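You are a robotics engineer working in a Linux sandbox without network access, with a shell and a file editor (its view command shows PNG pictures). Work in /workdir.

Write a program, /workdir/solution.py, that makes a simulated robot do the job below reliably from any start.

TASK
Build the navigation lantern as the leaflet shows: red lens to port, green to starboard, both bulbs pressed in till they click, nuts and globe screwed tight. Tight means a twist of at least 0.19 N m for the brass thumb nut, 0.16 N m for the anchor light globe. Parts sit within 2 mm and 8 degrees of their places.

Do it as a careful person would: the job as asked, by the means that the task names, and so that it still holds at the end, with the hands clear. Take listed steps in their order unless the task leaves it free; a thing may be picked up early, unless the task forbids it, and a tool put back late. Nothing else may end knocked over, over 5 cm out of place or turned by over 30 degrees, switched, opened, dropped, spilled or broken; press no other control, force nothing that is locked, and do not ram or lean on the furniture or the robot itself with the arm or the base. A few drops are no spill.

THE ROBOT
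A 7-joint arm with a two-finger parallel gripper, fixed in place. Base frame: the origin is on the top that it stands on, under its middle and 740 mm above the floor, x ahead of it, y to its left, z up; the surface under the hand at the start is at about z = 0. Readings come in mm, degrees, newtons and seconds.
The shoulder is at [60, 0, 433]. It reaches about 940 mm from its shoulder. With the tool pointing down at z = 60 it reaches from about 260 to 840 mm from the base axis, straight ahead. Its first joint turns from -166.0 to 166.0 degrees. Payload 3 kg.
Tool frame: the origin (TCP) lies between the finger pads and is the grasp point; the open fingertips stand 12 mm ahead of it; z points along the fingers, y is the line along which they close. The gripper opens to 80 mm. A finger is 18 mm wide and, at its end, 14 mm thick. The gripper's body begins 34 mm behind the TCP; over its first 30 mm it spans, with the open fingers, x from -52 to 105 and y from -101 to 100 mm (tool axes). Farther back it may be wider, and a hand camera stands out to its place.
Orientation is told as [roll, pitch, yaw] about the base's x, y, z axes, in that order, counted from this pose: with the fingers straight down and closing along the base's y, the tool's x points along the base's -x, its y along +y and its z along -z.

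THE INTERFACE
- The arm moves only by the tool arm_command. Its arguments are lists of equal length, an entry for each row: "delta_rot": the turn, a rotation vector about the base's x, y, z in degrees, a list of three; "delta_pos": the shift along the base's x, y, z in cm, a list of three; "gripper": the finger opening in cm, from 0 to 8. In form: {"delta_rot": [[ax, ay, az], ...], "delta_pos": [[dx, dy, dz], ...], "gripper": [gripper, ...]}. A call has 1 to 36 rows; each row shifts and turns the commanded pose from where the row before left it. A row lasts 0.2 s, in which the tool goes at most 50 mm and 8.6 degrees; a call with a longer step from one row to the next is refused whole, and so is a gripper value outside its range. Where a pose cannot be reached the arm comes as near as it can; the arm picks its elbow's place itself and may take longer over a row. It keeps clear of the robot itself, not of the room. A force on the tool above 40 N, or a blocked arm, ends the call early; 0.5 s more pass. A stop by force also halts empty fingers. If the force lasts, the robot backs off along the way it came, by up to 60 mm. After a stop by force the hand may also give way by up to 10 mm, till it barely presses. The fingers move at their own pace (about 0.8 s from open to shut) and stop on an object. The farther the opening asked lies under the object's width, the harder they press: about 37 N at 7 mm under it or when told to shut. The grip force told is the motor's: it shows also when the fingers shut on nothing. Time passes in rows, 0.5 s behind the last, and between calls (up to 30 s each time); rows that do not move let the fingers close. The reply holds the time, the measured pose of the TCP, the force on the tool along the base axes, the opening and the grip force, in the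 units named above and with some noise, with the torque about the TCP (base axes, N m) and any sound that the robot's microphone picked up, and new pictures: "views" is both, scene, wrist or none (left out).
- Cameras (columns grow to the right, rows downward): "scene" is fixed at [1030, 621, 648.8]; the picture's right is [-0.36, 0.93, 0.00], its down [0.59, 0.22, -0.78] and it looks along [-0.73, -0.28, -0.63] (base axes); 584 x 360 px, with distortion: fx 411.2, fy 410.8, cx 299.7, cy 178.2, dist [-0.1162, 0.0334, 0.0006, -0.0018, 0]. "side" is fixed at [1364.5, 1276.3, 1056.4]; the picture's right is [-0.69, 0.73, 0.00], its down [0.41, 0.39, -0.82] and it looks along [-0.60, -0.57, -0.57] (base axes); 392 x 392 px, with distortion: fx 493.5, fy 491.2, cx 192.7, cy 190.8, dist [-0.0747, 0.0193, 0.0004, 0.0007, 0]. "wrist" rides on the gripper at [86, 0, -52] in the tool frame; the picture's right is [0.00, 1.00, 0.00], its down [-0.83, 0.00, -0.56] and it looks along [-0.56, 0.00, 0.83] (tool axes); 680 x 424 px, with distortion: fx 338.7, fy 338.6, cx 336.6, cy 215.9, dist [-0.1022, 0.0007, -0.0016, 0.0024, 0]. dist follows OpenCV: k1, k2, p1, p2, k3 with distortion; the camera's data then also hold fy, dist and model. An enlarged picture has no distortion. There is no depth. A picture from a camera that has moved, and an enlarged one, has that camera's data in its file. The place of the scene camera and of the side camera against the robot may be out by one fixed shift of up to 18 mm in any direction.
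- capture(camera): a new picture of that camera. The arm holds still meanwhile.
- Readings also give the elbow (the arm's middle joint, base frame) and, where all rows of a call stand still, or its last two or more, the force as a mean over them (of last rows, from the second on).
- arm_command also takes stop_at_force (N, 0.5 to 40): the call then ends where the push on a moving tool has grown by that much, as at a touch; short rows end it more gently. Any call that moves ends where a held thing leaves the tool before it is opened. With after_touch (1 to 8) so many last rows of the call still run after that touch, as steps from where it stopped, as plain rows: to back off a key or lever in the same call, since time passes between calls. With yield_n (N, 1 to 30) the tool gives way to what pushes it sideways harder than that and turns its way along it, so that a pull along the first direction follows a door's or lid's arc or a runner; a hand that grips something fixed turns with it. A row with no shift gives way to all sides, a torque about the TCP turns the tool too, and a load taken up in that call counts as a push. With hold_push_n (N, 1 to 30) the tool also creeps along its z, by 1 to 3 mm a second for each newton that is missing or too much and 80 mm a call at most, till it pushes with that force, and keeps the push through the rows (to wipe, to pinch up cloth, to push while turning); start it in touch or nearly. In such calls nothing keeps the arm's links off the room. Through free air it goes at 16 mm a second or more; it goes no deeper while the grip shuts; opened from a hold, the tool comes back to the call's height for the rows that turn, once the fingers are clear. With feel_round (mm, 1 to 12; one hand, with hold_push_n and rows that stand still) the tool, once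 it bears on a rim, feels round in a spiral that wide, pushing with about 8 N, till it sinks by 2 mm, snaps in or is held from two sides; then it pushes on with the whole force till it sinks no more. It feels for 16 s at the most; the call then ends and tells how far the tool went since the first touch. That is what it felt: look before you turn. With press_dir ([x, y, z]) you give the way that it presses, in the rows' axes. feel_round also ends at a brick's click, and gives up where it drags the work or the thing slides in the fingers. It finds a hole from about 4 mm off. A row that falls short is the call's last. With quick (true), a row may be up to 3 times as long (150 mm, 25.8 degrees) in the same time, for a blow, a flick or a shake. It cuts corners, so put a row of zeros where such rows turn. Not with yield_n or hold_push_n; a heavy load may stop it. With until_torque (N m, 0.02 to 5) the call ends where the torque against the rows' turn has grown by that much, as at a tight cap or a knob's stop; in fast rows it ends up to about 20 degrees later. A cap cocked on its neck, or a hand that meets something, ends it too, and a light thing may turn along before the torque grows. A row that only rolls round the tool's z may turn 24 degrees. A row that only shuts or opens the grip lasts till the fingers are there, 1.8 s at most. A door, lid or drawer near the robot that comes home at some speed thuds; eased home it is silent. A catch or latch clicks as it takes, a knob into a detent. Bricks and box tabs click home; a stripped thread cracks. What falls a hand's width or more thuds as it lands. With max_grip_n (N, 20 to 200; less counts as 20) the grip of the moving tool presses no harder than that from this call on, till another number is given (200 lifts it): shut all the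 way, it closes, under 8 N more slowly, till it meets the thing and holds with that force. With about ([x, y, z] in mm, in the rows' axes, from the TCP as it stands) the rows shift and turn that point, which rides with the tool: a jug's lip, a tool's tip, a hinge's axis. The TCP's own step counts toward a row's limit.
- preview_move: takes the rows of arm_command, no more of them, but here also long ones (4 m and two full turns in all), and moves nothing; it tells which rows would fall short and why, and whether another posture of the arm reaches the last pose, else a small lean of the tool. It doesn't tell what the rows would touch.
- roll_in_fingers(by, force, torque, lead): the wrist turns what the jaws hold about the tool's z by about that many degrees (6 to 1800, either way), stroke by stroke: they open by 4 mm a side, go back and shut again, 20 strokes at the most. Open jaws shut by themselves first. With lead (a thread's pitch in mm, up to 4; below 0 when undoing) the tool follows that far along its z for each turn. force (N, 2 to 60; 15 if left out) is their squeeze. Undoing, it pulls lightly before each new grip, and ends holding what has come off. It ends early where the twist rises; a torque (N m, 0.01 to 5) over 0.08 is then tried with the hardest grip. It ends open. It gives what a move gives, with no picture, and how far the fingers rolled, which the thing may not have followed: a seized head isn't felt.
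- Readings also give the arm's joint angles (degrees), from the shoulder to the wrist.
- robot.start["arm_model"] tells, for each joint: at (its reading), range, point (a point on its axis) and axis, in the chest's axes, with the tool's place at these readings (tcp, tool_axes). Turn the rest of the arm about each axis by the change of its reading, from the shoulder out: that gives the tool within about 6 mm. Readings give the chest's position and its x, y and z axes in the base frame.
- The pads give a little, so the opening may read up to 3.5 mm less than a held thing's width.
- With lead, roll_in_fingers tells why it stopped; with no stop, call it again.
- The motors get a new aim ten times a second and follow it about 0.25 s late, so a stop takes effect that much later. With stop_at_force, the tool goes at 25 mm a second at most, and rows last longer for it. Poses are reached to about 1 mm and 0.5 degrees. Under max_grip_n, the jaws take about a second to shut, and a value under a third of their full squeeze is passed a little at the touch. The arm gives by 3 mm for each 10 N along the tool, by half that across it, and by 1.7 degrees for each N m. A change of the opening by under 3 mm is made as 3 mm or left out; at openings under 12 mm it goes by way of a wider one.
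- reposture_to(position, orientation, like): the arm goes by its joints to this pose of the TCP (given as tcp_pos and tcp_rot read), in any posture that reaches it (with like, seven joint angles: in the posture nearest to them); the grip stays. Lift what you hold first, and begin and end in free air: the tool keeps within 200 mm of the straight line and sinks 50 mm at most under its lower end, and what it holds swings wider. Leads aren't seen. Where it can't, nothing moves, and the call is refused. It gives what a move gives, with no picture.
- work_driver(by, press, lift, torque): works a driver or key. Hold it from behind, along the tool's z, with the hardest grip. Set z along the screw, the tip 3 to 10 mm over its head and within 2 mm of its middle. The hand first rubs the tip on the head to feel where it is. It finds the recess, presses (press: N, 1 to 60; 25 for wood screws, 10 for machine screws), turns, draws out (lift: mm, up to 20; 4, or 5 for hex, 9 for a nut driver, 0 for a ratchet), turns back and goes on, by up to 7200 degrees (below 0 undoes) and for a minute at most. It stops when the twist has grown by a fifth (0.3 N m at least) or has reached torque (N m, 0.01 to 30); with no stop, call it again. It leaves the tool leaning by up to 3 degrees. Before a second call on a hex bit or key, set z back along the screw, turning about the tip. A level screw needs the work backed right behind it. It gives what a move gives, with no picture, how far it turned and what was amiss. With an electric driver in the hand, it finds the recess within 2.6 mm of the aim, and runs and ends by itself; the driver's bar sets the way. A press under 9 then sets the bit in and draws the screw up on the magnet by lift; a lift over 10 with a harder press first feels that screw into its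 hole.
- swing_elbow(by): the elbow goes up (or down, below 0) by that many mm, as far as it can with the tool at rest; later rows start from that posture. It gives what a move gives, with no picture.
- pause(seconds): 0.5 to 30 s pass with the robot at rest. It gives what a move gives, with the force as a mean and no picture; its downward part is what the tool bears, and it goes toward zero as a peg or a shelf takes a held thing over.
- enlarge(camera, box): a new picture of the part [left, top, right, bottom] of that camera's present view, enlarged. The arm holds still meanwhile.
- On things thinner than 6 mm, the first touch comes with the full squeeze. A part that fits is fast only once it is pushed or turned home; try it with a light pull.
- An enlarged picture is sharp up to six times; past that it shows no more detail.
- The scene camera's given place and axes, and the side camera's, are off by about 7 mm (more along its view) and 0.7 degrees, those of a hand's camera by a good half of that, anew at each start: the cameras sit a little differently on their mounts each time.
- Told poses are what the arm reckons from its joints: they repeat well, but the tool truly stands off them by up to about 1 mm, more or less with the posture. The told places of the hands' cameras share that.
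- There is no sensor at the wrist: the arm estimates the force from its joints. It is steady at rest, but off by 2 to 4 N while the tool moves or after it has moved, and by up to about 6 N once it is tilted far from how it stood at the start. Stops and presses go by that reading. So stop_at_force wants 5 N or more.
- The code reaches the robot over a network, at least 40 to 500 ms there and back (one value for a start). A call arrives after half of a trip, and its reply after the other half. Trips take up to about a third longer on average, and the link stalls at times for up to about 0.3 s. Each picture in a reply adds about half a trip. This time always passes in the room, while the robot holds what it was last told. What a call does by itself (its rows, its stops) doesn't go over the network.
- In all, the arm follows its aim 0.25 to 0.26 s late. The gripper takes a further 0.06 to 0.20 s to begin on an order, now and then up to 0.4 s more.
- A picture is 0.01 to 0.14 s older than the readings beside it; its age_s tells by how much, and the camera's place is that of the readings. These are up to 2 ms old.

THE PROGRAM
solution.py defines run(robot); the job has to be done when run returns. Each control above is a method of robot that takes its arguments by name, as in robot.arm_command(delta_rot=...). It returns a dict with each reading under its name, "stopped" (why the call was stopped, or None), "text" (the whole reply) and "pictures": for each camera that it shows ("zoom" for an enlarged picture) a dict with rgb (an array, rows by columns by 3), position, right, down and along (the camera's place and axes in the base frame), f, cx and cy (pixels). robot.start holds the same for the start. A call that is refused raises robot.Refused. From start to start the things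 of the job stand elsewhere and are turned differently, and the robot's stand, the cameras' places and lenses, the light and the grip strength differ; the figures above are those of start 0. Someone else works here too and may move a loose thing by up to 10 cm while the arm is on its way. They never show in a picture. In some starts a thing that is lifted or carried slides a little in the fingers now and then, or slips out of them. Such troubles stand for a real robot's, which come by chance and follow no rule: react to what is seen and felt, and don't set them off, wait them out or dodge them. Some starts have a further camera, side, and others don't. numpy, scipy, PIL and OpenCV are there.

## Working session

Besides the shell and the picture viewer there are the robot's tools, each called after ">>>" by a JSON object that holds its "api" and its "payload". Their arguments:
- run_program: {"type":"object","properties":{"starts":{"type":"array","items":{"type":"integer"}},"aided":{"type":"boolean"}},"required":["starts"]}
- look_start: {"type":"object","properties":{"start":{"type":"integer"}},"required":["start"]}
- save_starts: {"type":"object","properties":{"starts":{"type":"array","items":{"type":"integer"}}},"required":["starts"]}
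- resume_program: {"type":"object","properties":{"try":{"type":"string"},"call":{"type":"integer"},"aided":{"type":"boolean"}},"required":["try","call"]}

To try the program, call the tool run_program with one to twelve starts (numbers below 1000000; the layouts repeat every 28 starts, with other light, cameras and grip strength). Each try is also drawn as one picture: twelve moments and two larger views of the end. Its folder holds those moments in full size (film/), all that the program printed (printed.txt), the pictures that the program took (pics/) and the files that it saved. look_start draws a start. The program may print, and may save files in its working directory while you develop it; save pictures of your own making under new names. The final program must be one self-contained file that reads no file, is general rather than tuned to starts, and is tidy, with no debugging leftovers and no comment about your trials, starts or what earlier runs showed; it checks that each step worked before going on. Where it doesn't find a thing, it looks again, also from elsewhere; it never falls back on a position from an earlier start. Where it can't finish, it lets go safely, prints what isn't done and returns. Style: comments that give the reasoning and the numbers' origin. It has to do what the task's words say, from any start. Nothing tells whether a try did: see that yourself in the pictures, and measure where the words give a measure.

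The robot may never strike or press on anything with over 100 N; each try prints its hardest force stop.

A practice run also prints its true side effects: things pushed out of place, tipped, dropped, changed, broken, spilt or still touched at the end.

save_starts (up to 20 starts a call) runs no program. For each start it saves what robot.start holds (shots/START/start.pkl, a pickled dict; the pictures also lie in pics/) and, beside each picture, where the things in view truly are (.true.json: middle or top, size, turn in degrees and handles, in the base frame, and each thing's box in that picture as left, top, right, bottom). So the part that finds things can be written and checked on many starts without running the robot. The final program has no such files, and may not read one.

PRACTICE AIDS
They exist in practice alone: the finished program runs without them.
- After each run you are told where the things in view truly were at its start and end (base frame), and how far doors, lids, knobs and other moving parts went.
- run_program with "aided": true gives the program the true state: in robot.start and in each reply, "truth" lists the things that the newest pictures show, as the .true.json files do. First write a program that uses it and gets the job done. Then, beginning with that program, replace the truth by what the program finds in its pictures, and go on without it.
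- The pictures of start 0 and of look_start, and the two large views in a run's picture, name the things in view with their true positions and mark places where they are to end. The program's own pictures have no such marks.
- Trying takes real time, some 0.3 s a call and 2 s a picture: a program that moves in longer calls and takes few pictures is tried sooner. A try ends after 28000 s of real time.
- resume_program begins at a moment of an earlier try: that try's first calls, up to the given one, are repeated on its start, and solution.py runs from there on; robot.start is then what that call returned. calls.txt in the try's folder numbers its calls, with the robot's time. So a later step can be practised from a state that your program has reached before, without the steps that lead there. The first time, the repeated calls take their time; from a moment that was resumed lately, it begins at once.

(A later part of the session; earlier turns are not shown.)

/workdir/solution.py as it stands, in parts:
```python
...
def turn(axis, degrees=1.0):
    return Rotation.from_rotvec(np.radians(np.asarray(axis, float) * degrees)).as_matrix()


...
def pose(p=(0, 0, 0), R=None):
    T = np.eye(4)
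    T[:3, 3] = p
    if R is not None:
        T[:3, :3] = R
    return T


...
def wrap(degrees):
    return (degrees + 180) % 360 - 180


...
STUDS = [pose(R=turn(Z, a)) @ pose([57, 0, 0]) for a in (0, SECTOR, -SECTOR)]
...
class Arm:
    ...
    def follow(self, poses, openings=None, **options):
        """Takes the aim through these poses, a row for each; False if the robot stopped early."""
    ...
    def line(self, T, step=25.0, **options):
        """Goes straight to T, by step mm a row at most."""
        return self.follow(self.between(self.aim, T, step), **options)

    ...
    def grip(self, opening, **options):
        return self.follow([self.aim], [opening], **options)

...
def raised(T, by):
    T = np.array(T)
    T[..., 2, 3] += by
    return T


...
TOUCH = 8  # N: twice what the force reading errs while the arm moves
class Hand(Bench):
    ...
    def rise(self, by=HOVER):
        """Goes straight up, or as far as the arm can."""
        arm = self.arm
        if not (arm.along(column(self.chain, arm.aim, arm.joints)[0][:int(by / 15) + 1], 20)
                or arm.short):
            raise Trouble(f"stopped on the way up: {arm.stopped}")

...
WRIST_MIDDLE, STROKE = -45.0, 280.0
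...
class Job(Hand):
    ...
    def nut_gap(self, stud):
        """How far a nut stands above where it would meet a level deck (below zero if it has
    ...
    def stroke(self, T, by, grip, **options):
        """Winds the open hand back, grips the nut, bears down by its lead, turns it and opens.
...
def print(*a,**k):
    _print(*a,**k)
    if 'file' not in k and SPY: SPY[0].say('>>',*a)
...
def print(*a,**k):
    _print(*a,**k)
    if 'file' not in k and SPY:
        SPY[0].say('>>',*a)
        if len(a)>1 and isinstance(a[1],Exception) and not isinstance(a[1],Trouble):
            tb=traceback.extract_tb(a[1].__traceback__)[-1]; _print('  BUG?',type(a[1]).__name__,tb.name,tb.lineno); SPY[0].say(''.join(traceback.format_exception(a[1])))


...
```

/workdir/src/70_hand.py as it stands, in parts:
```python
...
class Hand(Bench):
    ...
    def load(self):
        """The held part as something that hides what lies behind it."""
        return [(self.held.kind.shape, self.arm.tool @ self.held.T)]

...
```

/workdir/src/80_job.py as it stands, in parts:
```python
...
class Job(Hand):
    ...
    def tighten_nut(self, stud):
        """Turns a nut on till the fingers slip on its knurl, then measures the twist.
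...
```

```bash
cd /workdir; head -80 runs/043_start98/trace.txt | cut -c1-260
```

```text
   # >> reached 11 t0 real 0 calls 522
523 reposture_to {position: [395.1,223.0,142.9],orientation: [0.0,0.0,-30.0]} -> t1061 p[395.3,222.9,143.1] r[0.0,0.0,-30.3] F[-1.8,2.5,1.7] M[-0.26,-0.09,-0.11] w80.0 g0.1  
524 pause {seconds: 0.5} -> t1062 p[395.3,222.9,143.1] r[-0.1,0.0,-30.2] F[-1.8,2.4,1.7] M[-0.27,-0.11,-0.11] w80.0 g0.0  mean force: [-1.75, 2.35, 1.74]
525 enlarge {camera: wrist,box: [0,0,680,424]} ->   0.73 times; it has an f, cx and cy of its own
   # foot [ 0.48  0.65 -0.    0.08  0.07  0.04]
526 pause {seconds: 0.5} -> t1065 p[395.3,222.9,143.1] r[-0.1,0.0,-30.2] F[-1.7,2.4,1.7] M[-0.26,-0.09,-0.11] w80.0 g0.0  mean force: [-1.73, 2.35, 1.72]
527 enlarge {camera: wrist,box: [237,65,658,327]} ->   1.39 times; it has an f, cx and cy of its own
   # gap 0.62 sup 0.93
528 capture {camera: wrist} ->   taken
529 arm_command {n: 1,d: [0.0,0.0,0.0],r: [0.0,0.0,0.0],g: 34.0} -> t1069 p[395.2,222.9,142.9] r[-0.1,0.0,-30.2] F[-1.7,2.3,1.6] M[-0.26,-0.1,-0.1] w34.0 g0.0  mean force: [-1.72, 2.3, 1.66]
530 arm_command {n: 6,d: [0.7,-0.5,-29.9],r: [0.0,0.0,0.0],g: 34.0,stop_at_force: 8} -> t1071 p[395.9,222.8,113.2] r[-0.1,0.0,-30.2] F[-1.8,-1.1,0.9] M[0.19,-0.14,0.06] w34.0 g0.1  
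531 pause {seconds: 0.5} -> t1072 p[395.9,222.8,113.3] r[-0.1,0.0,-30.2] F[-1.8,-1.1,0.9] M[0.18,-0.14,0.06] w34.0 g0.0  mean force: [-1.76, -1.12, 0.86]
532 arm_command {n: 1,d: [0.0,0.0,0.0],r: [0.0,0.0,0.0],g: 34.0} -> t1074 p[395.9,222.8,113.3] r[-0.1,0.0,-30.2] F[-1.8,-1.2,0.8] M[0.19,-0.14,0.05] w34.0 g0.0  mean force: [-1.74, -1.15, 0.85]
533 arm_command {n: 15,d: [0.0,0.0,0.7],r: [0.0,0.0,-112.1],g: 34.0} -> t1078 p[393.3,216.5,108.4] r[-0.2,-1.0,-138.5] F[-0.3,3.6,2.5] M[-0.42,0.02,-0.11] w34.0 g0.3 stopped in row 15: the force on the tool passed its limit at 40 N (the readings are from after
534 arm_command {n: 1,d: [2.6,6.0,4.6],r: [0.0,0.0,0.0],g: 34.0} -> t1079 p[395.5,222.0,113.2] r[-0.2,-1.0,-138.5] F[-0.9,2.9,1.6] M[-0.36,-0.01,-0.16] w34.0 g0.0  stops so far: 1, the hardest at 40 N
535 arm_command {n: 1,d: [0.0,0.0,0.0],r: [0.0,0.0,0.0],g: 0.0,max_grip_n: 200} -> t1080 p[395.6,222.6,113.5] r[-0.2,-1.0,-138.4] F[-2.9,4.8,2.4] M[-0.33,-0.02,-0.2] w24.3 g23.2  mean force: [-2.13, 4.02, 2.3] | stops so far: 1, the hardest at 40 N
536 arm_command {n: 1,d: [0.0,0.0,-0.0],r: [-0.1,-0.1,-7.0],g: 0.0} -> t1082 p[394.9,222.2,112.8] r[-0.5,-1.1,-140.4] F[-5.9,2.3,2.4] M[-0.23,-0.11,-0.22] w24.3 g23.0  out of reach, approached as far as the arm can: row 1 (row 1: joint 7 at its end (1 is at th
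537 pause {seconds: 0.5} -> t1083 p[394.9,222.2,112.8] r[-0.5,-1.1,-140.4] F[-6.2,2.5,2.8] M[-0.23,-0.09,-0.2] w24.1 g22.8  mean force: [-6.15, 2.52, 2.82] | stops so far: 1, the hardest at 40 N
538 arm_command {n: 1,d: [0.0,0.0,-0.0],r: [-0.1,-0.0,-7.0],g: 0.0} -> t1084 p[394.9,222.2,112.8] r[-0.5,-1.1,-140.4] F[-6.1,2.6,2.8] M[-0.24,-0.1,-0.2] w24.1 g23.6  out of reach, approached as far as the arm can: row 1 (row 1: joint 7 at its end (1 is at the 
539 pause {seconds: 0.5} -> t1086 p[395.0,222.2,112.8] r[-0.5,-1.1,-140.4] F[-5.9,2.6,2.9] M[-0.24,-0.09,-0.19] w24.1 g23.1  mean force: [-6.08, 2.6, 2.81] | stops so far: 1, the hardest at 40 N
540 arm_command {n: 1,d: [0.0,0.0,-0.0],r: [-0.1,-0.0,-7.0],g: 0.0} -> t1087 p[395.0,222.2,112.8] r[-0.4,-1.1,-140.4] F[-6.0,2.7,2.8] M[-0.25,-0.1,-0.19] w24.1 g23.0  out of reach, approached as far as the arm can: row 1 (row 1: joint 7 at its end (1 is at the
541 pause {seconds: 0.5} -> t1088 p[395.0,222.2,112.8] r[-0.4,-1.1,-140.4] F[-5.9,2.6,2.8] M[-0.25,-0.1,-0.19] w24.1 g23.1  mean force: [-5.93, 2.67, 2.79] | stops so far: 1, the hardest at 40 N
542 arm_command {n: 1,d: [0.0,0.0,-0.0],r: [-0.1,-0.0,-7.0],g: 0.0} -> t1090 p[395.0,222.2,112.8] r[-0.4,-1.1,-140.4] F[-5.8,2.7,2.7] M[-0.25,-0.1,-0.19] w24.1 g22.3  out of reach, approached as far as the arm can: row 1 (row 1: joint 7 at its end (1 is at the
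543 pause {seconds: 0.5} -> t1091 p[395.0,222.2,112.8] r[-0.4,-1.1,-140.4] F[-5.8,2.7,2.8] M[-0.26,-0.11,-0.19] w24.1 g23.1  mean force: [-5.82, 2.69, 2.8] | stops so far: 1, the hardest at 40 N
544 arm_command {n: 1,d: [0.0,0.0,-0.0],r: [-0.1,-0.0,-7.0],g: 0.0} -> t1092 p[395.0,222.2,112.8] r[-0.4,-1.1,-140.3] F[-5.7,2.7,2.8] M[-0.26,-0.11,-0.19] w24.1 g22.7  out of reach, approached as far as the arm can: row 1 (row 1: joint 7 at its end (1 is at th
545 pause {seconds: 0.5} -> t1094 p[395.0,222.2,112.8] r[-0.4,-1.1,-140.3] F[-5.7,2.8,2.8] M[-0.27,-0.12,-0.18] w24.1 g23.1  mean force: [-5.73, 2.76, 2.76] | stops so far: 1, the hardest at 40 N
546 arm_command {n: 1,d: [0.0,0.0,-0.0],r: [-0.1,-0.0,-7.0],g: 0.0} -> t1095 p[395.1,222.2,112.8] r[-0.4,-1.1,-140.3] F[-5.7,2.8,2.6] M[-0.27,-0.11,-0.18] w24.1 g22.9  out of reach, approached as far as the arm can: row 1 (row 1: joint 7 at its end (1 is at th
547 pause {seconds: 0.5} -> t1096 p[395.1,222.2,112.8] r[-0.4,-1.1,-140.3] F[-5.5,2.8,2.7] M[-0.27,-0.12,-0.18] w24.1 g23.0  mean force: [-5.62, 2.84, 2.63] | stops so far: 1, the hardest at 40 N
548 arm_command {n: 1,d: [0.0,0.0,-0.0],r: [-0.1,-0.0,-7.0],g: 0.0} -> t1097 p[395.1,222.2,112.8] r[-0.4,-1.1,-140.3] F[-5.7,2.8,2.7] M[-0.3,-0.13,-0.18] w24.1 g22.7  out of reach, approached as far as the arm can: row 1 (row 1: joint 7 at its end (1 is at the
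549 pause {seconds: 0.5} -> t1099 p[395.1,222.2,112.8] r[-0.3,-1.1,-140.3] F[-5.7,2.8,2.6] M[-0.31,-0.14,-0.17] w24.1 g22.9  mean force: [-5.55, 2.84, 2.62] | stops so far: 1, the hardest at 40 N
550 arm_command {n: 1,d: [0.0,0.0,-0.0],r: [-0.1,-0.0,-7.0],g: 0.0} -> t1100 p[395.1,222.2,112.8] r[-0.3,-1.1,-140.3] F[-5.5,2.9,2.6] M[-0.32,-0.14,-0.17] w24.1 g22.8  out of reach, approached as far as the arm can: row 1 (row 1: joint 7 at its end (1 is at th
551 pause {seconds: 0.5} -> t1102 p[395.1,222.2,112.8] r[-0.3,-1.1,-140.3] F[-5.5,2.9,2.6] M[-0.33,-0.15,-0.17] w24.1 g23.4  mean force: [-5.51, 2.96, 2.57] | stops so far: 1, the hardest at 40 N
552 arm_command {n: 1,d: [0.0,0.0,-0.0],r: [-0.1,-0.1,-7.0],g: 0.0} -> t1103 p[395.1,222.2,112.8] r[-0.3,-1.1,-140.3] F[-5.3,3.0,2.5] M[-0.32,-0.14,-0.17] w24.1 g22.5  out of reach, approached as far as the arm can: row 1 (row 1: joint 7 at its end (1 is at th
553 pause {seconds: 0.5} -> t1104 p[395.2,222.2,112.8] r[-0.3,-1.1,-140.3] F[-5.3,3.0,2.6] M[-0.33,-0.14,-0.18] w24.1 g23.0  mean force: [-5.41, 2.93, 2.52] | stops so far: 1, the hardest at 40 N
554 arm_command {n: 1,d: [0.0,0.0,-0.0],r: [-0.1,-0.1,-7.0],g: 0.0} -> t1105 p[395.2,222.2,112.8] r[-0.3,-1.1,-140.3] F[-5.4,2.9,2.6] M[-0.31,-0.15,-0.17] w24.1 g22.6  out of reach, approached as far as the arm can: row 1 (row 1: joint 7 at its end (1 is at th
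555 pause {seconds: 0.5} -> t1107 p[395.2,222.2,112.8] r[-0.3,-1.1,-140.3] F[-5.3,2.9,2.5] M[-0.31,-0.15,-0.17] w24.1 g22.8  mean force: [-5.34, 2.9, 2.54] | stops so far: 1, the hardest at 40 N
556 arm_command {n: 1,d: [0.0,0.0,-0.0],r: [-0.1,-0.1,-7.0],g: 0.0} -> t1108 p[395.2,222.3,112.8] r[-0.3,-1.1,-140.3] F[-5.2,2.9,2.5] M[-0.32,-0.14,-0.18] w24.1 g22.7  out of reach, approached as far as the arm can: row 1 (row 1: joint 7 at its end (1 is at th
557 pause {seconds: 0.5} -> t1110 p[395.2,222.3,112.8] r[-0.3,-1.1,-140.3] F[-5.0,3.0,2.4] M[-0.33,-0.14,-0.18] w24.1 g22.9  mean force: [-5.16, 3.01, 2.45] | stops so far: 1, the hardest at 40 N
558 arm_command {n: 1,d: [0.0,0.0,0.0],r: [0.0,0.0,0.0],g: 34.0} -> t1111 p[395.9,221.6,112.9] r[-0.3,-1.1,-140.3] F[-1.9,3.3,1.4] M[-0.35,-0.19,-0.21] w34.2 g0.1  mean force: [-2.89, 3.61, 1.71] | stops so far: 1, the hardest at 40 N
559 arm_command {n: 16,d: [0.7,0.2,0.2],r: [5.5,2.5,303.3],g: 0.0,max_grip_n: 34} -> t1116 p[396.7,222.7,113.0] r[0.8,-0.7,163.1] F[0.3,5.2,1.8] M[-0.34,0.11,-0.14] w24.1 g22.7  stops so far: 1, the hardest at 40 N
560 arm_command {n: 14,d: [0.0,0.0,-0.8],r: [-5.1,-2.3,-279.9],g: 0.0} -> t1120 p[396.1,223.1,112.5] r[-0.9,-0.6,-117.2] F[-3.4,4.1,2.7] M[-0.15,0.02,-0.01] w23.8 g22.9  stops so far: 1, the hardest at 40 N
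561 arm_command {n: 1,d: [0.0,0.0,0.0],r: [0.0,0.0,0.0],g: 34.0} -> t1121 p[396.9,222.8,112.7] r[-0.4,-0.6,-117.2] F[-1.5,1.9,2.6] M[-0.21,-0.15,-0.02] w33.8 g0.0  mean force: [-2.08, 2.65, 2.8] | stops so far: 1, the hardest at 40 N
562 pause {seconds: 0.5} -> t1122 p[396.9,222.8,112.7] r[-0.4,-0.7,-117.2] F[-1.4,1.9,2.5] M[-0.21,-0.14,-0.02] w33.8 g0.0  mean force: [-1.44, 1.89, 2.57] | stops so far: 1, the hardest at 40 N
563 arm_command {n: 15,d: [0.0,0.0,0.8],r: [5.1,2.3,280.1],g: 0.0,max_grip_n: 34} -> t1127 p[397.3,222.6,113.2] r[1.1,-0.6,163.0] F[-0.9,2.4,2.0] M[-0.38,-0.05,-0.03] w24.1 g23.1  stops so far: 1, the hardest at 40 N
564 arm_command {n: 14,d: [0.0,0.0,-0.8],r: [-5.1,-2.3,-279.9],g: 0.0} -> t1131 p[396.4,223.0,112.2] r[-0.8,-0.7,-116.7] F[-3.5,2.2,2.4] M[-0.22,0.13,0.12] w23.8 g23.2  stops so far: 1, the hardest at 40 N
565 arm_command {n: 1,d: [0.0,0.0,0.0],r: [0.0,0.0,0.0],g: 34.0} -> t1132 p[396.7,222.4,112.0] r[-0.8,-0.7,-116.9] F[0.7,1.9,1.9] M[-0.33,0.14,-0.08] w33.8 g0.1  mean force: [-0.31, 1.93, 1.99] | stops so far: 1, the hardest at 40 N
566 pause {seconds: 0.5} -> t1134 p[396.7,222.4,112.0] r[-0.8,-0.7,-116.8] F[0.6,1.8,2.0] M[-0.33,0.14,-0.07] w33.8 g0.0  mean force: [0.64, 1.83, 1.9] | stops so far: 1, the hardest at 40 N
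   # >> round 0 nut 0 gap 0.6 slow turn 3.0 then fast strokes [-76.0, -89.0] yaw -10.0
567 arm_command {n: 3,d: [0.0,0.0,45.0],r: [0.0,0.0,0.0],g: 34.0} -> t1136 p[396.4,222.3,157.6] r[-0.8,-0.7,-116.8] F[0.2,2.6,2.1] M[-0.3,0.07,-0.22] w33.8 g0.1  stops so far: 1, the hardest at 40 N
568 arm_command {n: 2,d: [0.0,0.0,45.0],r: [2.8,-4.2,-0.0],g: 34.0} -> t1137 p[396.5,222.5,202.8] r[2.0,3.4,-116.8] F[1.6,1.1,1.3] M[-0.11,0.26,-0.16] w33.8 g0.1  stops so far: 1, the hardest at 40 N
569 arm_command {n: 1,d: [0.0,0.0,15.0],r: [0.0,0.0,0.0],g: 34.0} -> t1138 p[396.8,222.3,217.3] r[1.9,3.4,-116.8] F[0.7,2.8,1.0] M[-0.35,0.1,-0.18] w33.8 g0.0  stops so far: 1, the hardest at 40 N
570 arm_command {n: 2,d: [0.0,0.0,15.0],r: [-8.3,12.5,0.0],g: 34.0} -> t1140 p[396.1,222.0,232.0] r[-5.4,-9.4,-116.3] F[-0.6,2.2,1.2] M[-0.26,-0.11,-0.13] w33.8 g0.0  stops so far: 1, the hardest at 40 N
571 arm_command {n: 1,d: [0.0,0.0,15.0],r: [-2.8,4.2,0.0],g: 34.0} -> t1141 p[395.9,222.4,247.9] r[-8.0,-13.6,-115.8] F[0.2,2.6,2.2] M[-0.34,0.01,-0.19] w33.8 g0.1  stops so far: 1, the hardest at 40 N
572 arm_command {n: 1,d: [0.0,0.0,15.0],r: [-2.8,4.2,0.0],g: 34.0} -> t1142 p[396.3,222.2,262.8] r[-10.9,-18.0,-114.9] F[-0.4,2.2,0.4] M[-0.21,-0.08,-0.08] w33.8 g0.0  stops so far: 1, the hardest at 40 N
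573 reposture_to {position: [447.6,302.0,247.9],orientation: [0.0,0.0,0.0]} -> t1146 p[447.8,301.9,248.4] r[-0.2,-0.1,-0.1] F[-0.4,2.5,-1.8] M[-0.33,-0.04,-0.09] w33.8 g0.0  stops so far: 1, the hardest at 40 N
574 arm_command {n: 4,d: [0.0,0.0,-105.0],r: [0.0,0.0,0.0],g: 34.0} -> t1148 p[447.7,301.7,143.2] r[-0.2,0.0,-0.2] F[-0.3,2.8,1.9] M[-0.34,-0.06,-0.02] w33.8 g0.1  stops so far: 1, the hardest at 40 N
575 arm_command {n: 1,d: [0.0,0.0,0.0],r: [0.0,0.0,0.0],g: 80.0} -> t1150 p[447.6,301.6,143.2] r[-0.2,0.0,-0.2] F[-0.3,2.8,1.9] M[-0.34,-0.06,-0.01] w80.0 g0.1  mean force: [-0.32, 2.79, 1.91] | stops so far: 1, the hardest at 40 N
576 pause {seconds: 0.5} -> t1151 p[447.6,301.6,143.2] r[-0.2,0.0,-0.2] F[-0.3,2.8,1.9] M[-0.34,-0.05,-0.02] w80.0 g0.1  mean force: [-0.33, 2.82, 1.9] | stops so far: 1, the hardest at 40 N
577 enlarge {camera: wrist,box: [0,0,680,424]} ->   0.73 times; it has an f, cx and cy of its own
   # foot [0.48 1.18 0.06 0.08 0.01 0.01]
578 pause {seconds: 0.5} -> t1154 p[447.6,301.6,143.2] r[-0.2,0.0,-0.2] F[-0.4,2.8,1.9] M[-0.34,-0.06,-0.01] w80.0 g0.1  mean force: [-0.36, 2.81, 1.92] | stops so far: 1, the hardest at 40 N
579 enlarge {camera: wrist,box: [0,0,609,380]} ->   0.85 times; it has an f, cx and cy of its own
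   # gap 1.11 sup 0.98
580 capture {camera: wrist} ->   taken
581 arm_command {n: 1,d: [0.0,0.0,0.0],r: [0.0,0.0,0.0],g: 34.0} -> t1157 p[447.6,301.6,143.1] r[-0.2,0.0,-0.2] F[-0.3,2.7,1.9] M[-0.33,-0.05,-0.02] w34.8 g0.0  mean force: [-0.36, 2.79, 1.91] | stops so far: 1, the hardest at 40 N
582 arm_command {n: 6,d: [1.1,-0.4,-29.7],r: [0.0,0.0,0.0],g: 34.0,stop_at_force: 8} -> t1159 p[448.2,301.6,113.2] r[-0.2,0.0,-0.2] F[-2.3,2.1,2.3] M[-0.25,-0.18,-0.11] w34.8 g0.0  stops so far: 1, the hardest at 40 N
583 pause {seconds: 0.5} -> t1161 p[448.3,301.6,113.4] r[-0.2,0.0,-0.2] F[-2.2,2.2,2.3] M[-0.26,-0.18,-0.11] w34.8 g0.1  mean force: [-2.24, 2.08, 2.31] | stops so far: 1, the hardest at 40 N
584 arm_command {n: 1,d: [0.0,0.0,0.0],r: [0.0,0.0,0.0],g: 34.0} -> t1162 p[448.3,301.6,113.4] r[-0.2,0.0,-0.2] F[-2.3,2.1,2.3] M[-0.25,-0.19,-0.11] w34.8 g0.1  mean force: [-2.21, 2.08, 2.34] | stops so far: 1, the hardest at 40 N
585 arm_command {n: 18,d: [0.0,0.0,0.6],r: [0.0,0.0,-137.3],g: 34.0} -> t1167 p[449.2,300.5,113.4] r[0.0,0.1,-131.5] F[-0.7,1.3,3.0] M[-0.3,0.03,-0.04] w34.8 g0.0  out of reach, approached as far as the arm can: row 18 (row 18: joint 7 at its end (1 is at the 
586 arm_command {n: 1,d: [-0.5,1.1,-0.2],r: [0.0,0.0,0.0],g: 34.0} -> t1169 p[449.4,301.4,112.8] r[0.0,0.1,-131.5] F[-0.9,1.9,2.9] M[-0.38,0.0,-0.01] w34.8 g0.1  stops so far: 1, the hardest at 40 N
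587 arm_command {n: 1,d: [0.0,0.0,0.0],r: [0.0,0.0,0.0],g: 0.0,max_grip_n: 200} -> t1170 p[448.7,302.2,112.7] r[-0.1,0.1,-131.4] F[-2.5,3.7,3.2] M[-0.32,0.04,-0.03] w23.8 g23.5  mean force: [-1.9, 3.01, 3.06] | stops so far: 1, the hardest at 40 N
588 arm_command {n: 1,d: [0.0,0.0,-0.0],r: [0.0,0.0,-7.0],g: 0.0} -> t1172 p[448.7,302.1,112.7] r[-0.2,0.1,-131.4] F[-2.6,3.8,3.3] M[-0.27,0.05,-0.03] w23.8 g23.6  out of reach, approached as far as the arm can: row 1 (row 1: joint 7 at its end (1 is at the sh
589 pause {seconds: 0.5} -> t1173 p[448.7,302.1,112.7] r[-0.2,0.2,-131.4] F[-2.4,3.9,3.0] M[-0.26,0.05,-0.01] w23.8 g23.6  mean force: [-2.42, 3.79, 3.01] | stops so far: 1, the hardest at 40 N
590 arm_command {n: 1,d: [0.0,0.0,-0.0],r: [-0.0,0.0,-7.0],g: 0.0} -> t1174 p[448.7,302.1,112.7] r[-0.3,0.2,-131.4] F[-2.5,3.9,3.1] M[-0.26,0.04,-0.01] w23.8 g23.4  out of reach, approached as far as the arm can: row 1 (row 1: joint 7 at its end (1 is at the s
591 pause {seconds: 0.5} -> t1176 p[448.7,302.1,112.7] r[-0.3,0.2,-131.4] F[-2.4,3.8,3.0] M[-0.25,0.06,-0.02] w23.8 g22.8  mean force: [-2.4, 3.9, 3.02] | stops so far: 1, the hardest at 40 N
592 arm_command {n: 1,d: [0.0,0.0,-0.0],r: [-0.0,0.0,-7.0],g: 0.0} -> t1177 p[448.7,302.1,112.7] r[-0.3,0.2,-131.4] F[-2.4,4.0,3.0] M[-0.25,0.07,-0.02] w23.8 g22.9  out of reach, approached as far as the arm can: row 1 (row 1: joint 7 at its end (1 is at the s
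593 pause {seconds: 0.5} -> t1178 p[448.7,302.1,112.7] r[-0.3,0.2,-131.4] F[-2.3,3.9,3.0] M[-0.22,0.07,-0.01] w23.8 g22.6  mean force: [-2.34, 3.95, 3.0] | stops so far: 1, the hardest at 40 N
594 arm_command {n: 1,d: [0.0,0.0,-0.0],r: [-0.0,0.0,-7.0],g: 0.0} -> t1180 p[448.7,302.1,112.7] r[-0.3,0.2,-131.4] F[-2.2,4.0,3.0] M[-0.23,0.07,-0.01] w23.8 g22.8  out of reach, approached as far as the arm can: row 1 (row 1: joint 7 at its end (1 is at the s
595 pause {seconds: 0.5} -> t1181 p[448.7,302.1,112.7] r[-0.3,0.2,-131.4] F[-2.3,4.0,3.0] M[-0.23,0.07,-0.02] w23.8 g23.2  mean force: [-2.29, 3.94, 3.06] | stops so far: 1, the hardest at 40 N
596 arm_command {n: 1,d: [0.0,0.0,-0.0],r: [-0.0,0.0,-7.0],g: 0.0} -> t1182 p[448.7,302.1,112.7] r[-0.3,0.2,-131.4] F[-2.2,3.9,3.1] M[-0.24,0.08,-0.01] w23.8 g23.2  out of reach, approached as far as the arm can: row 1 (row 1: joint 7 at its end (1 is at the s
```

```bash
cd /workdir; cat > tmp/t_twist.py <<'E'
def twist_test(b):
    arm=b.arm; robot=b.robot
    def read(p):
        r=robot.pause(seconds=0.5); t=[x for x in r['truth'] if 'nut' in x['name']]
        return min(t,key=lambda x:np.linalg.norm(np.array(x['centre'])[:2]-p[:2]))['yaw'],r['wrist_torque'][2]
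    def wind(p,by):
        n=int(abs(by)/23)+1; S=pose(p,arm.aim[:3,:3])
        arm.follow([S@pose(R=turn(Z,by*k/n)) for k in range(n+1)])
    roll=lambda by,**k: arm.line(raised(arm.aim,-by/360)@pose(R=turn(Z,by)),**k)
    log=[]
    for rnd in range(2):
      for k,stud in enumerate(STUDS):
        gap,T=b.nut_gap(stud); p=T[:3,3]; robot.capture(camera='wrist'); arm.grip(34); arm.line(T,5,stop_at_force=TOUCH)
        if rnd==0 and gap>0.6: b.stroke(T,min(280,(gap-0.4)*360),34)
        last=read(p)[0]; total=0; out=[]; still=0
        while still<8 and len(out)<110:
            arm.grip(34); wind(p,WRIST_MIDDLE-140-arm.joints[6]); arm.grip(0,max_grip_n=200)
            for _ in range(36):
                roll(7.5); y,mz=read(p); d=wrap(last-y); last=y; total+=d; out.append((total,mz,arm.joints[6])); still=still+1 if d<1 else 0
                if still>=8: break
        arm.grip(34); extra=[]
        for _ in range(2): b.stroke(T,STROKE,34); y=read(p)[0]; extra.append(wrap(last-y)); last=y
        print('round',rnd,'nut',k,'gap %.1f'%gap,'slow turn',total,'then fast strokes',extra,'yaw',last); log.append(out); b.rise(45)
    pickle.dump(log,open('curves.pkl','wb'))
E
tail -5 runs/043_start98/solution.py; cat build.py
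```

```text
        for _ in range(2): b.stroke(T,STROKE,34); y=read(p)[0]; extra.append(wrap(last-y)); last=y
        print('round',rnd,'nut',k,'gap %.1f'%gap,'slow turn',total,'then fast strokes',extra,'yaw',last); log.append(out); b.rise(45)
    pickle.dump(log,open('curves.pkl','wb'))
def run(robot):
    dev_run(robot, stop=11, resume='/workdir/runs/039_start98/state11.pkl', then=twist_test)
import sys,glob
# python build.py -> final; python build.py "dev_run(robot, stop=3)" -> dev build
main=sys.argv[1] if len(sys.argv)>1 else None
files=sorted(glob.glob('/workdir/src/[0-9]*.py'))
if main: files+=['/workdir/src/dev_log.py','/workdir/tmp/hooks.py']+sys.argv[2:]
text='\n\n\n'.join(open(f).read().strip('\n') for f in files)+'\n'
if main: text+='def run(robot):\n    '+main+'\n'
open('/workdir/solution.py','w').write(text); compile(text,'solution.py','exec')
print(len(text.split('\n')),'lines')
```

```bash
cd /workdir; python build.py "dev_run(robot, stop=11, resume='/workdir/runs/039_start98/state11.pkl', then=twist_test)" tmp/t_twist.py
```

```text
2665 lines
```

>>> {"api": "resume_program", "payload": {"try": "039_start98", "call": 522, "aided": true}}

```text
start 98: the program ran to its end; ended at 2750 s after 1162 calls; force stops 0; side effects: none; picture: runs/044_start98/film.png
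truly, at the start (base frame, mm): light screen middle [483.0, 431.0, 32.0], turned -141.0 degrees; light screen middle [550.0, 187.0, 32.0], turned 154.0 degrees; red side lens middle [673.0, 451.0, 32.0], turned -11.0 degrees; white stern lens middle [733.0, 415.0, 32.0], turned 64.0 degrees; green side lens middle [625.0, 206.0, 32.0], turned 55.0 degrees; lantern deck middle [195.0, 231.0, 18.0], turned 180.0 degrees; large lantern bulb middle [408.0, 168.0, 21.0], turned 33.0 degrees; small lantern bulb middle [218.0, 336.0, 18.0], turned -153.0 degrees; brass thumb nut middle [237.0, 458.0, 17.0], turned -67.0 degrees; brass thumb nut middle [292.0, 412.0, 17.0], turned 99.0 degrees; brass thumb nut middle [88.0, 360.0, 17.0], turned -70.0 degrees; anchor light globe middle [9.0, 403.0, 37.0], turned 102.0 degrees; lantern leaflet middle [453.0, 9.0, 133.0], turned 178.0 degrees; lantern foot middle [395.0, 280.0, 58.0], turned 180.0 degrees; lantern kit board middle [395.0, 305.0, 9.0], turned 180.0 degrees
truly, at the end (base frame, mm): light screen middle [425.0, 290.0, 68.0], turned 22.0 degrees; light screen middle [367.0, 291.0, 68.0], turned 157.0 degrees; red side lens middle [424.0, 260.0, 68.0], turned -34.0 degrees; white stern lens middle [396.0, 308.0, 68.0], turned 89.0 degrees; green side lens middle [369.0, 261.0, 68.0], turned -146.0 degrees; lantern deck middle [397.0, 270.0, 100.0], turned 180.0 degrees; small lantern bulb middle [220.0, 334.0, 18.0], turned -64.0 degrees; brass thumb nut middle [396.0, 221.0, 104.0], turned -40.0 degrees; brass thumb nut middle [449.0, 300.0, 103.0], turned 91.0 degrees; brass thumb nut middle [344.0, 301.0, 104.0], turned 139.0 degrees; anchor light globe middle [10.0, 402.0, 37.0], turned 102.0 degrees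; lantern foot middle [396.0, 278.0, 58.0], turned 180.0 degrees; lantern kit board middle [396.0, 304.0, 9.0], turned 180.0 degrees; lantern leaflet middle [453.0, 9.0, 133.0], turned 178.0 degrees
reached 11 t0 real 0 calls 522
round 0 nut 0 gap 0.6 slow turn 497.0 then fast strokes [1.0, 1.0] yaw -41.0
round 0 nut 1 gap 0.5 slow turn 637.0 then fast strokes [0.0, 0.0] yaw 90.0
round 0 nut 2 gap 0.3 slow turn 499.0 then fast strokes [2.0, 1.0] yaw 154.0
round 1 nut 0 gap -0.5 slow turn 0.0 then fast strokes [0.0, 0.0] yaw -40.0
round 1 nut 1 gap -0.7 slow turn -1.0 then fast strokes [0.0, 0.0] yaw 91.0
round 1 nut 2 gap -0.7 slow turn 13.0 then fast strokes [1.0, 1.0] yaw 139.0
```

```bash
cd /workdir; python - <<'E'
import pickle, numpy as np
import cv2
L=pickle.load(open('/workdir/runs/044_start98/curves.pkl','rb'))
for o in L:
    print(' '.join(f"{round(a)}:{m:.2f}" for a,m,j in o)); print()
E
grep -n "round" runs/044_start98/trace.txt | head; ls runs/044_start98
```

```text
7:-0.21 15:-0.21 22:-0.13 29:-0.12 36:-0.21 44:-0.17 51:-0.19 58:-0.16 66:-0.14 73:-0.12 80:-0.15 87:-0.20 95:-0.10 103:-0.12 110:-0.04 117:-0.08 125:-0.03 132:-0.09 140:-0.17 147:-0.12 155:-0.12 162:-0.14 170:-0.13 177:-0.20 185:-0.08 192:-0.08 200:-0.14 207:-0.24 215:-0.11 222:-0.05 230:0.01 237:-0.02 245:-0.15 252:-0.18 260:-0.19 267:-0.28 275:-0.20 282:-0.13 290:-0.07 297:-0.01 304:-0.05 312:-0.07 320:-0.10 327:-0.08 334:0.03 341:-0.08 349:-0.18 357:-0.14 364:-0.09 371:-0.15 379:-0.21 386:-0.12 394:-0.09 401:-0.08 409:-0.09 416:-0.11 423:-0.05 431:-0.05 438:-0.15 445:-0.10 447:-0.20 454:-0.16 461:-0.11 466:0.02 471:-0.03 472:-0.12 473:-0.05 473:-0.18 474:-0.08 475:0.00 476:0.03 476:-0.13 477:-0.15 477:-0.13 478:-0.16 478:-0.17 479:0.08 479:0.06 480:-0.02 480:-0.13 480:0.03 481:0.06 482:-0.02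 482:-0.06 482:0.04 483:0.01 483:0.05 483:0.06 483:0.00 484:0.08 484:0.00 485:-0.05 484:-0.12 485:0.15 486:-0.03 486:-0.04 486:-0.08 487:-0.01 487:-0.01 488:-0.01 488:-0.07 488:-0.04 489:-0.03 489:-0.01 489:-0.05 489:0.11 490:0.01 490:-0.08 490:0.06 490:-0.11 491:0.02 491:0.02 491:0.04 491:-0.08 492:0.04 492:0.01 492:-0.12 492:-0.16 493:0.09 493:0.00 493:0.02 493:-0.11 494:0.07 494:-0.15 494:-0.12 494:-0.14 494:0.03 495:0.04 495:-0.05 495:-0.08 495:-0.02 496:0.07 496:0.00 495:-0.03 495:-0.11 496:-0.09 496:-0.15 496:-0.16 496:-0.08 496:-0.05 497:-0.16 496:-0.13 496:-0.11 497:-0.04

8:-0.11 15:-0.13 22:0.01 30:0.03 37:0.00 45:0.06 52:-0.03 60:0.00 67:-0.03 75:-0.23 82:-0.24 90:-0.10 97:-0.24 105:-0.20 112:-0.22 119:-0.12 127:-0.13 134:-0.05 142:-0.14 149:-0.08 156:-0.12 164:-0.03 171:-0.14 179:-0.18 186:-0.14 194:-0.16 201:-0.16 209:-0.04 216:-0.04 223:0.01 230:-0.01 231:-0.10 238:-0.10 245:-0.05 252:-0.08 259:-0.04 262:-0.05 270:-0.18 278:-0.17 285:-0.18 292:-0.13 300:-0.06 307:-0.14 315:-0.11 322:-0.02 330:-0.08 337:-0.08 344:-0.03 352:-0.12 359:-0.04 367:-0.09 374:-0.17 381:-0.12 389:-0.02 396:-0.08 404:-0.09 411:-0.02 419:-0.02 426:-0.04 433:-0.11 441:-0.08 448:-0.11 456:-0.08 463:0.02 470:-0.04 478:-0.07 485:-0.01 493:-0.12 500:-0.12 507:-0.18 515:-0.13 522:-0.18 529:-0.03 536:-0.10 543:-0.07 551:-0.02 558:0.02 565:-0.01 573:-0.05 580:-0.01 588:0.01 595:-0.02 602:-0.11 610:-0.13 617:-0.04 625:-0.06 632:0.08 637:0.09 637:0.00 637:0.04 637:-0.11 637:-0.03 637:-0.09 637:-0.05 637:-0.18 637:0.14

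8:-0.17 15:-0.15 23:-0.16 30:-0.12 38:-0.12 45:-0.29 53:-0.20 60:-0.14 67:-0.14 75:-0.15 83:-0.10 90:-0.13 98:-0.07 105:-0.06 113:-0.07 120:-0.12 127:-0.17 135:-0.11 143:-0.15 150:-0.19 157:-0.13 165:-0.12 173:-0.18 180:-0.15 187:-0.12 195:-0.10 202:-0.06 210:-0.04 217:0.02 225:-0.04 232:-0.09 240:-0.18 247:-0.13 255:-0.09 262:-0.11 270:-0.15 277:-0.10 285:-0.03 292:0.01 300:0.00 307:-0.04 314:-0.11 322:-0.07 329:0.01 337:-0.09 345:-0.13 352:-0.12 359:-0.17 367:-0.08 374:-0.05 382:0.06 389:-0.02 396:-0.09 404:-0.14 411:-0.14 415:-0.08 416:-0.21 423:-0.19 430:-0.10 437:-0.08 444:-0.12 451:-0.12 458:-0.07 465:-0.01 471:-0.04 476:-0.09 477:-0.15 477:-0.20 477:-0.19 478:-0.06 478:-0.12 478:-0.03 478:-0.12 479:-0.07 480:0.05 480:-0.01 480:-0.11 480:-0.10 481:-0.01 481:0.02 481:-0.13 481:-0.02 482:0.15 483:-0.03 483:-0.03 483:-0.06 483:0.04 484:0.02 484:0.01 484:-0.02 485:0.07 485:-0.06 485:-0.06 485:-0.20 486:-0.09 487:-0.09 487:0.04 487:-0.09 487:-0.07 488:-0.10 488:-0.03 488:-0.19 488:-0.08 489:0.09 489:-0.05 489:-0.11 489:-0.19 490:0.00 490:-0.09 490:-0.03 490:-0.04 491:0.01 491:-0.07 492:-0.15 492:-0.07 492:-0.07 493:-0.07 493:-0.05 493:-0.08 493:0.05 494:-0.05 494:0.03 494:-0.07 494:-0.02 494:0.04 495:-0.10 495:-0.09 495:-0.14 495:-0.04 496:-0.10 496:-0.12 496:-0.18 496:0.04 497:0.00 497:-0.04 497:-0.10 498:0.01 498:0.00 498:-0.11 498:-0.13 498:0.08 499:-0.04 499:-0.06 499:-0.22

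1:0.13 1:-0.07 0:-0.08 0:-0.18 1:0.05 0:-0.06 0:-0.22 0:-0.22 0:0.05 0:-0.07 0:-0.20 0:-0.34 0:0.16

0:-0.02 0:-0.11 -1:-0.22 -1:0.06 -1:-0.04 -1:-0.04 -1:-0.14 -1:0.02

0:0.07 1:-0.14 1:-0.19 1:-0.25 1:-0.04 1:-0.21 2:-0.17 1:-0.25 2:-0.06 2:-0.17 2:-0.24 2:-0.29 2:-0.02 3:-0.10 3:-0.20 3:-0.24 3:0.05 4:0.03 4:-0.02 4:-0.12 4:-0.09 4:0.12 4:-0.05 4:-0.18 5:-0.11 5:-0.03 5:-0.10 5:-0.13 5:-0.06 6:0.08 6:-0.08 6:-0.17 6:-0.09 6:0.01 6:-0.05 6:-0.12 6:-0.07 7:0.02 7:0.03 7:-0.16 7:0.01 7:-0.06 7:-0.08 7:0.00 7:0.05 8:0.05 8:-0.11 8:-0.12 8:-0.10 8:-0.01 8:-0.08 9:-0.12 9:-0.18 9:-0.02 9:-0.07 9:-0.25 9:-0.10 9:0.03 10:-0.09 10:-0.03 10:-0.03 10:0.03 10:-0.07 10:0.02 10:-0.19 11:0.00 11:-0.05 11:-0.10 11:-0.27 11:0.04 12:-0.06 12:-0.06 11:-0.21 12:0.03 12:-0.17 12:-0.05 12:-0.17 12:-0.01 12:-0.12 12:-0.10 12:-0.17 13:-0.01 13:-0.07 13:-0.08 13:-0.11 13:0.04 13:0.03 13:0.02 13:-0.14 13:0.13

325:   # >> round 0 nut 0 gap 0.6 slow turn 497.0 then fast strokes [1.0, 1.0] yaw -41.0
549:   # >> round 0 nut 1 gap 0.5 slow turn 637.0 then fast strokes [0.0, 0.0] yaw 90.0
872:   # >> round 0 nut 2 gap 0.3 slow turn 499.0 then fast strokes [2.0, 1.0] yaw 154.0
924:   # >> round 1 nut 0 gap -0.5 slow turn 0.0 then fast strokes [0.0, 0.0] yaw -40.0
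966:   # >> round 1 nut 1 gap -0.7 slow turn -1.0 then fast strokes [0.0, 0.0] yaw 91.0
1178:   # >> round 1 nut 2 gap -0.7 slow turn 13.0 then fast strokes [1.0, 1.0] yaw 139.0
calls.txt
curves.pkl
film
film.png
log.pkl
o0527_gap.jpg
o0850_gap.jpg
o1071_gap.jpg
o1391_gap.jpg
o1440_gap.jpg
o1479_gap.jpg
pics
printed.txt
solution.py
trace.txt
```

```bash
cd /workdir; cat > tmp/t_twist2.py <<'E'
def twist_test(b):
    arm=b.arm; robot=b.robot
    def read(p):
        r=robot.pause(seconds=0.5); t=[x for x in r['truth'] if 'nut' in x['name']]
        return min(t,key=lambda x:np.linalg.norm(np.array(x['centre'])[:2]-p[:2]))['yaw']
    def pattern(T,steps):
        by=sum(steps); w=WRIST_MIDDLE-by/2-arm.joints[6]
        n=int(abs(w)/23)+1; S=T.copy(); S[:3,:3]=arm.aim[:3,:3]
        wind=[S@pose(R=turn(Z,w*k/n)) for k in range(n+1)]
        arm.follow(wind+wind[-1:],[34]*len(wind)+[0],max_grip_n=200)
        S=raised(arm.aim,-0.3)
        arm.follow([S@pose(R=turn(Z,a)) for a in np.cumsum(steps)]); st=arm.stopped
        arm.grip(34)
    for stud in STUDS: b.tighten_nut(stud)
    for k,stud in enumerate(STUDS):
        b.tighten_nut(stud); T=arm.aim; p=T[:3,3]
        b.rise(30); robot.capture(camera='wrist'); arm.line(T,5); last=read(p); out=[]
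        for name,steps in [('fast',[23]*12),('slow',[3]*36),('mid',[7.5]*36),('jerk',[15,0]*18),('jerk3',[20,0,0]*12)]:
            pattern(T,steps); y=read(p); out.append((name,wrap(last-y))); last=y
        print('nut',k,out,'yaw',last)
E
python build.py "dev_run(robot, stop=11, resume='/workdir/runs/039_start98/state11.pkl', then=twist_test)" tmp/t_twist2.py; grep -n "def rise" -A14 src/*.py
```

```text
2661 lines
src/70_hand.py:50:    def rise(self, by=HOVER):
src/70_hand.py-51-        """Goes straight up, or as far as the arm can."""
src/70_hand.py-52-        arm = self.arm
src/70_hand.py-53-        if not (arm.along(column(self.chain, arm.aim, arm.joints)[0][:int(by / 15) + 1], 20)
src/70_hand.py-54-                or arm.short):
src/70_hand.py-55-            raise Trouble(f"stopped on the way up: {arm.stopped}")
src/70_hand.py-56-
src/70_hand.py-57-    def sink(self, T, q, slow, force=TOUCH):
src/70_hand.py-58-        """Comes straight down to T, slowly for the last few mm; False if it touched on the way."""
src/70_hand.py-59-        arm = self.arm
src/70_hand.py-60-        way = [U for U in column(self.chain, T, q)[0][:0:-1]
src/70_hand.py-61-               if T[2, 3] + slow < U[2, 3] < arm.aim[2, 3] - 5]
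src/70_hand.py-62-        # The arm stops a quarter of a second late: at 1.5 mm a row that adds only 6 N.
src/70_hand.py-63-        poses = arm.legs([arm.aim, *way, raised(T, slow)], 5) + arm.between(raised(T, slow), T, 1.5)
src/70_hand.py-64-        return arm.follow(poses, stop_at_force=force)
```

>>> {"api": "resume_program", "payload": {"try": "039_start98", "call": 522, "aided": true}}

```text
start 98: the program ran to its end; ended at 1523 s after 182 calls; force stops 0; side effects: none; picture: runs/045_start98/film.png
truly, at the start (base frame, mm): light screen middle [483.0, 431.0, 32.0], turned -141.0 degrees; light screen middle [550.0, 187.0, 32.0], turned 154.0 degrees; red side lens middle [673.0, 451.0, 32.0], turned -11.0 degrees; white stern lens middle [733.0, 415.0, 32.0], turned 64.0 degrees; green side lens middle [625.0, 206.0, 32.0], turned 55.0 degrees; lantern deck middle [195.0, 231.0, 18.0], turned 180.0 degrees; large lantern bulb middle [408.0, 168.0, 21.0], turned 33.0 degrees; small lantern bulb middle [218.0, 336.0, 18.0], turned -153.0 degrees; brass thumb nut middle [237.0, 458.0, 17.0], turned -67.0 degrees; brass thumb nut middle [292.0, 412.0, 17.0], turned 99.0 degrees; brass thumb nut middle [88.0, 360.0, 17.0], turned -70.0 degrees; anchor light globe middle [9.0, 403.0, 37.0], turned 102.0 degrees; lantern leaflet middle [453.0, 9.0, 133.0], turned 178.0 degrees; lantern foot middle [395.0, 280.0, 58.0], turned 180.0 degrees; lantern kit board middle [395.0, 305.0, 9.0], turned 180.0 degrees
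truly, at the end (base frame, mm): light screen middle [424.0, 292.0, 68.0], turned 22.0 degrees; light screen middle [366.0, 292.0, 68.0], turned 157.0 degrees; red side lens middle [423.0, 261.0, 68.0], turned -34.0 degrees; white stern lens middle [395.0, 309.0, 68.0], turned 90.0 degrees; green side lens middle [368.0, 262.0, 68.0], turned -146.0 degrees; lantern deck middle [396.0, 271.0, 100.0], turned 180.0 degrees; small lantern bulb middle [220.0, 335.0, 18.0], turned -64.0 degrees; brass thumb nut middle [395.0, 223.0, 104.0], turned -10.0 degrees; brass thumb nut middle [448.0, 301.0, 103.0], turned 90.0 degrees; brass thumb nut middle [343.0, 301.0, 104.0], turned 148.0 degrees; anchor light globe middle [10.0, 403.0, 37.0], turned 102.0 degrees; lantern foot middle [395.0, 279.0, 58.0], turned 180.0 degrees; lantern kit board middle [396.0, 305.0, 9.0], turned 180.0 degrees; lantern leaflet middle [453.0, 9.0, 133.0], turned 178.0 degrees
reached 11 t0 real 0 calls 522
nut 0 [('fast', 0.0), ('slow', 0.0), ('mid', 0.0), ('jerk', 0.0), ('jerk3', 0.0)] yaw -10.0
nut 1 [('fast', 0.0), ('slow', 0.0), ('mid', 0.0), ('jerk', 0.0), ('jerk3', 0.0)] yaw 90.0
nut 2 [('fast', 2.0), ('slow', 4.0), ('mid', 5.0), ('jerk', 2.0), ('jerk3', 3.0)] yaw 148.0
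```

```bash
cd /workdir; ls -d runs/04*; grep -h "roll_in_fingers" runs/04[0-2]*/trace.txt | cut -c1-600 | head -20; echo; grep -h "roll_in_fingers" runs/039_start98/trace.txt | cut -c1-500; echo; cat runs/04[0-2]*/printed.txt | cut -c1-400
```

```text
runs/040_start108
runs/041_start108
runs/042_start98
runs/043_start98
runs/044_start98
runs/045_start98
1009 roll_in_fingers {by: 120.0,lead: 1.0,force: 30,torque: 0.25} -> t1996 p[393.6,223.6,111.5] r[-0.3,0.1,-54.8] F[0.1,2.2,2.0] M[-0.12,0.13,-0.2] w37.8 g0.1 the twist at the wrist rose to the torque asked for mean force: [0.02, 2.18, 2.02] | fingers rolled: 2.0 | strokes: 2
1011 roll_in_fingers {by: 120.0,lead: 1.0,force: 30,torque: 0.3} -> t2024 p[393.8,222.6,111.0] r[-0.2,-0.2,-53.6] F[-1.6,3.7,0.7] M[-0.42,-0.07,-0.16] w37.8 g0.0  mean force: [-1.68, 4.04, 0.76] | fingers rolled: 120.0 | strokes: 4
1013 roll_in_fingers {by: 120.0,lead: 1.0,force: 30,torque: 0.5} -> t2043 p[394.0,222.8,111.4] r[-0.4,-0.1,-53.0] F[-1.1,1.4,0.5] M[-0.24,-0.06,-0.13] w37.8 g0.1  mean force: [-1.06, 1.64, 0.57] | fingers rolled: 120.0 | strokes: 2

742 roll_in_fingers {by: 924.4154460505348,lead: 3.0,force: 30,torque: 0.35} -> t1601 p[396.2,279.5,139.4] r[0.3,0.3,47.0] F[-0.4,2.9,1.9] M[-0.25,0.01,-0.14] w66.9 g0.1 the twist at the wrist rose to the torque asked for mean force: [-0.33, 2.97, 1.9] | fingers rolled: 714.0 | strokes: 6
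743 roll_in_fingers {by: 180.0,lead: 3.0,force: 30,torque: 0.35} -> t1613 p[396.2,279.6,139.4] r[0.4,0.2,41.7] F[0.2,0.8,0.8] M[-0.15,0.02,-0.17] w67.1 g0.0 the twist at the wrist rose to the torque asked for mean force: [0.25, 0.91, 0.93] | fingers rolled: 0.0 | strokes: 2

reached 17 t0 real 0 calls 599
Traceback (most recent call last):
  File "solution.py", line 2658, in run
    dev_run(robot, stop=17, resume='/workdir/runs/039_start108/state17.pkl', then=twist_test)
    ~~~~~~~^^^^^^^^^^^^^^^^^^^^^^^^^^^^^^^^^^^^^^^^^^^^^^^^^^^^^^^^^^^^^^^^^^^^^^^^^^^^^^^^^^
  File "solution.py", line 2623, in dev_run
    if then: then(job)
             ~~~~^^^^^
  File "solution.py", line 2652, in twist_test
    y0=nut_yaw(T[:3,3]); arm.grip(0,max_grip_n=200); out=[]
  File "solution.py", line 2644, in nut_yaw
    t=min(t,key=lambda x:np.linalg.norm(np.array(x['middle'])[:2]-p[:2])); return [v for k,v in t.items() if 'turn' in k][0]
  File "solution.py", line 2644, in <lambda>
    t=min(t,key=lambda x:np.linalg.norm(np.array(x['middle'])[:2]-p[:2])); return [v for k,v in t.items() if 'turn' in k][0]
                                                 ~^^^^^^^^^^
KeyError: 'middle'
reached 17 t0 real 0 calls 599
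base [ 0.05 -0.   -0.06  0.04  0.02  0.04] 
 twist [ 0.07 -0.05 -0.04 -0.08 -0.18 -0.12 -0.01 -0.05 -0.   -0.14 -0.19 -0.23 -0.17 -0.25] 
 moved [0. 0. 0. 0. 0. 0. 0. 0. 0. 0. 0. 0. 0. 0.]
base [-0.19 -0.1  -0.12 -0.09 -0.15 -0.12] 
 twist [ 0.08  0.01  0.   -0.07  0.01  0.06  0.1   0.16  0.14  0.06  0.04  0.07  0.07  0.1 ] 
 moved [0. 0. 0. 0. 0. 0. 0. 0. 1. 1. 1. 1. 1. 1.]
base [-0.12 -0.08 -0.1  -0.14 -0.18 -0.17] 
 twist [ 0.16  0.08  0.19  0.2   0.15  0.12  0.02 -0.1  -0.09 -0.06  0.12  0.15  0.16  0.11] 
 moved [1. 2. 3. 3. 4. 4. 4. 4. 4. 4. 4. 5. 6. 7.]
reached 17 t0 real 0 calls 632
air 0.1 ['5', '3', '3', '-', '3']
air 0.15 ['-', '5', '-', '-', '-']
air 0.2 ['-', '-', '-', '-', '4']
air 0.25 ['-', '-', '-', '-', '-']
nut 0.25 ['9', '3', '3', '5'] moved 0.0
nut 0.3 ['4', '-', '-', '-'] moved 0.0
nut 0.4 ['-', '-', '11', '5'] moved 0.0
nut 0.5 ['-', '-', '-', '-'] moved 0.0
undone to 0.0
curve 0:0.01 0:-0.07 0:-0.20 0:-0.15 0:0.11 0:0.00 0:-0.23 0:-0.21 0:-0.22 0:-0.03 0:0.10 0:-0.03 0:0.00 0:-0.13 0:-0.17 0:0.17 0:-0.12 0:-0.16 0:-0.18 0:-0.07 0:-0.05 0:-0.02 0:-0.11 0:-0.19 0:-0.08 0:-0.09 0:-0.14 0:-0.32 0:-0.21 0:-0.13 0:0.07 0:0.06 0:-0.11 0:-0.12 0:-0.09 0:0.07
 stroke -> 0.0
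 stroke -> 0.0
 stroke -> 0.0
undone to -1.0
curve -1:-0.06 -1:-0.11 -1:-0.18 -1:-0.10 -1:0.05 -1:0.04 -1:0.05 -1:-0.08 -1:-0.17 -1:0.06 -1:-0.07 -1:-0.12 -1:-0.14 -1:-0.27 -1:-0.20 -1:-0.14 -1:-0.12 -1:-0.17 -1:-0.25 -1:-0.04 -1:0.00 -1:-0.17 -1:-0.18 -1:-0.22 -1:0.15 -1:0.06 -1:0.00 -1:-0.08 -1:-0.34 -1:-0.08 -1:-0.20 -1:-0.18 -1:-0.13 -1:-0.32 -1:0.05 -1:-0.18
 stroke -> -1.0
 stroke -> -1.0
 stroke -> -1.0
roll 0.25 the twist at the wrist rose to the torque asked for -> -1.0
roll 0.3 None -> -1.0
roll 0.5 None -> -1.0
```

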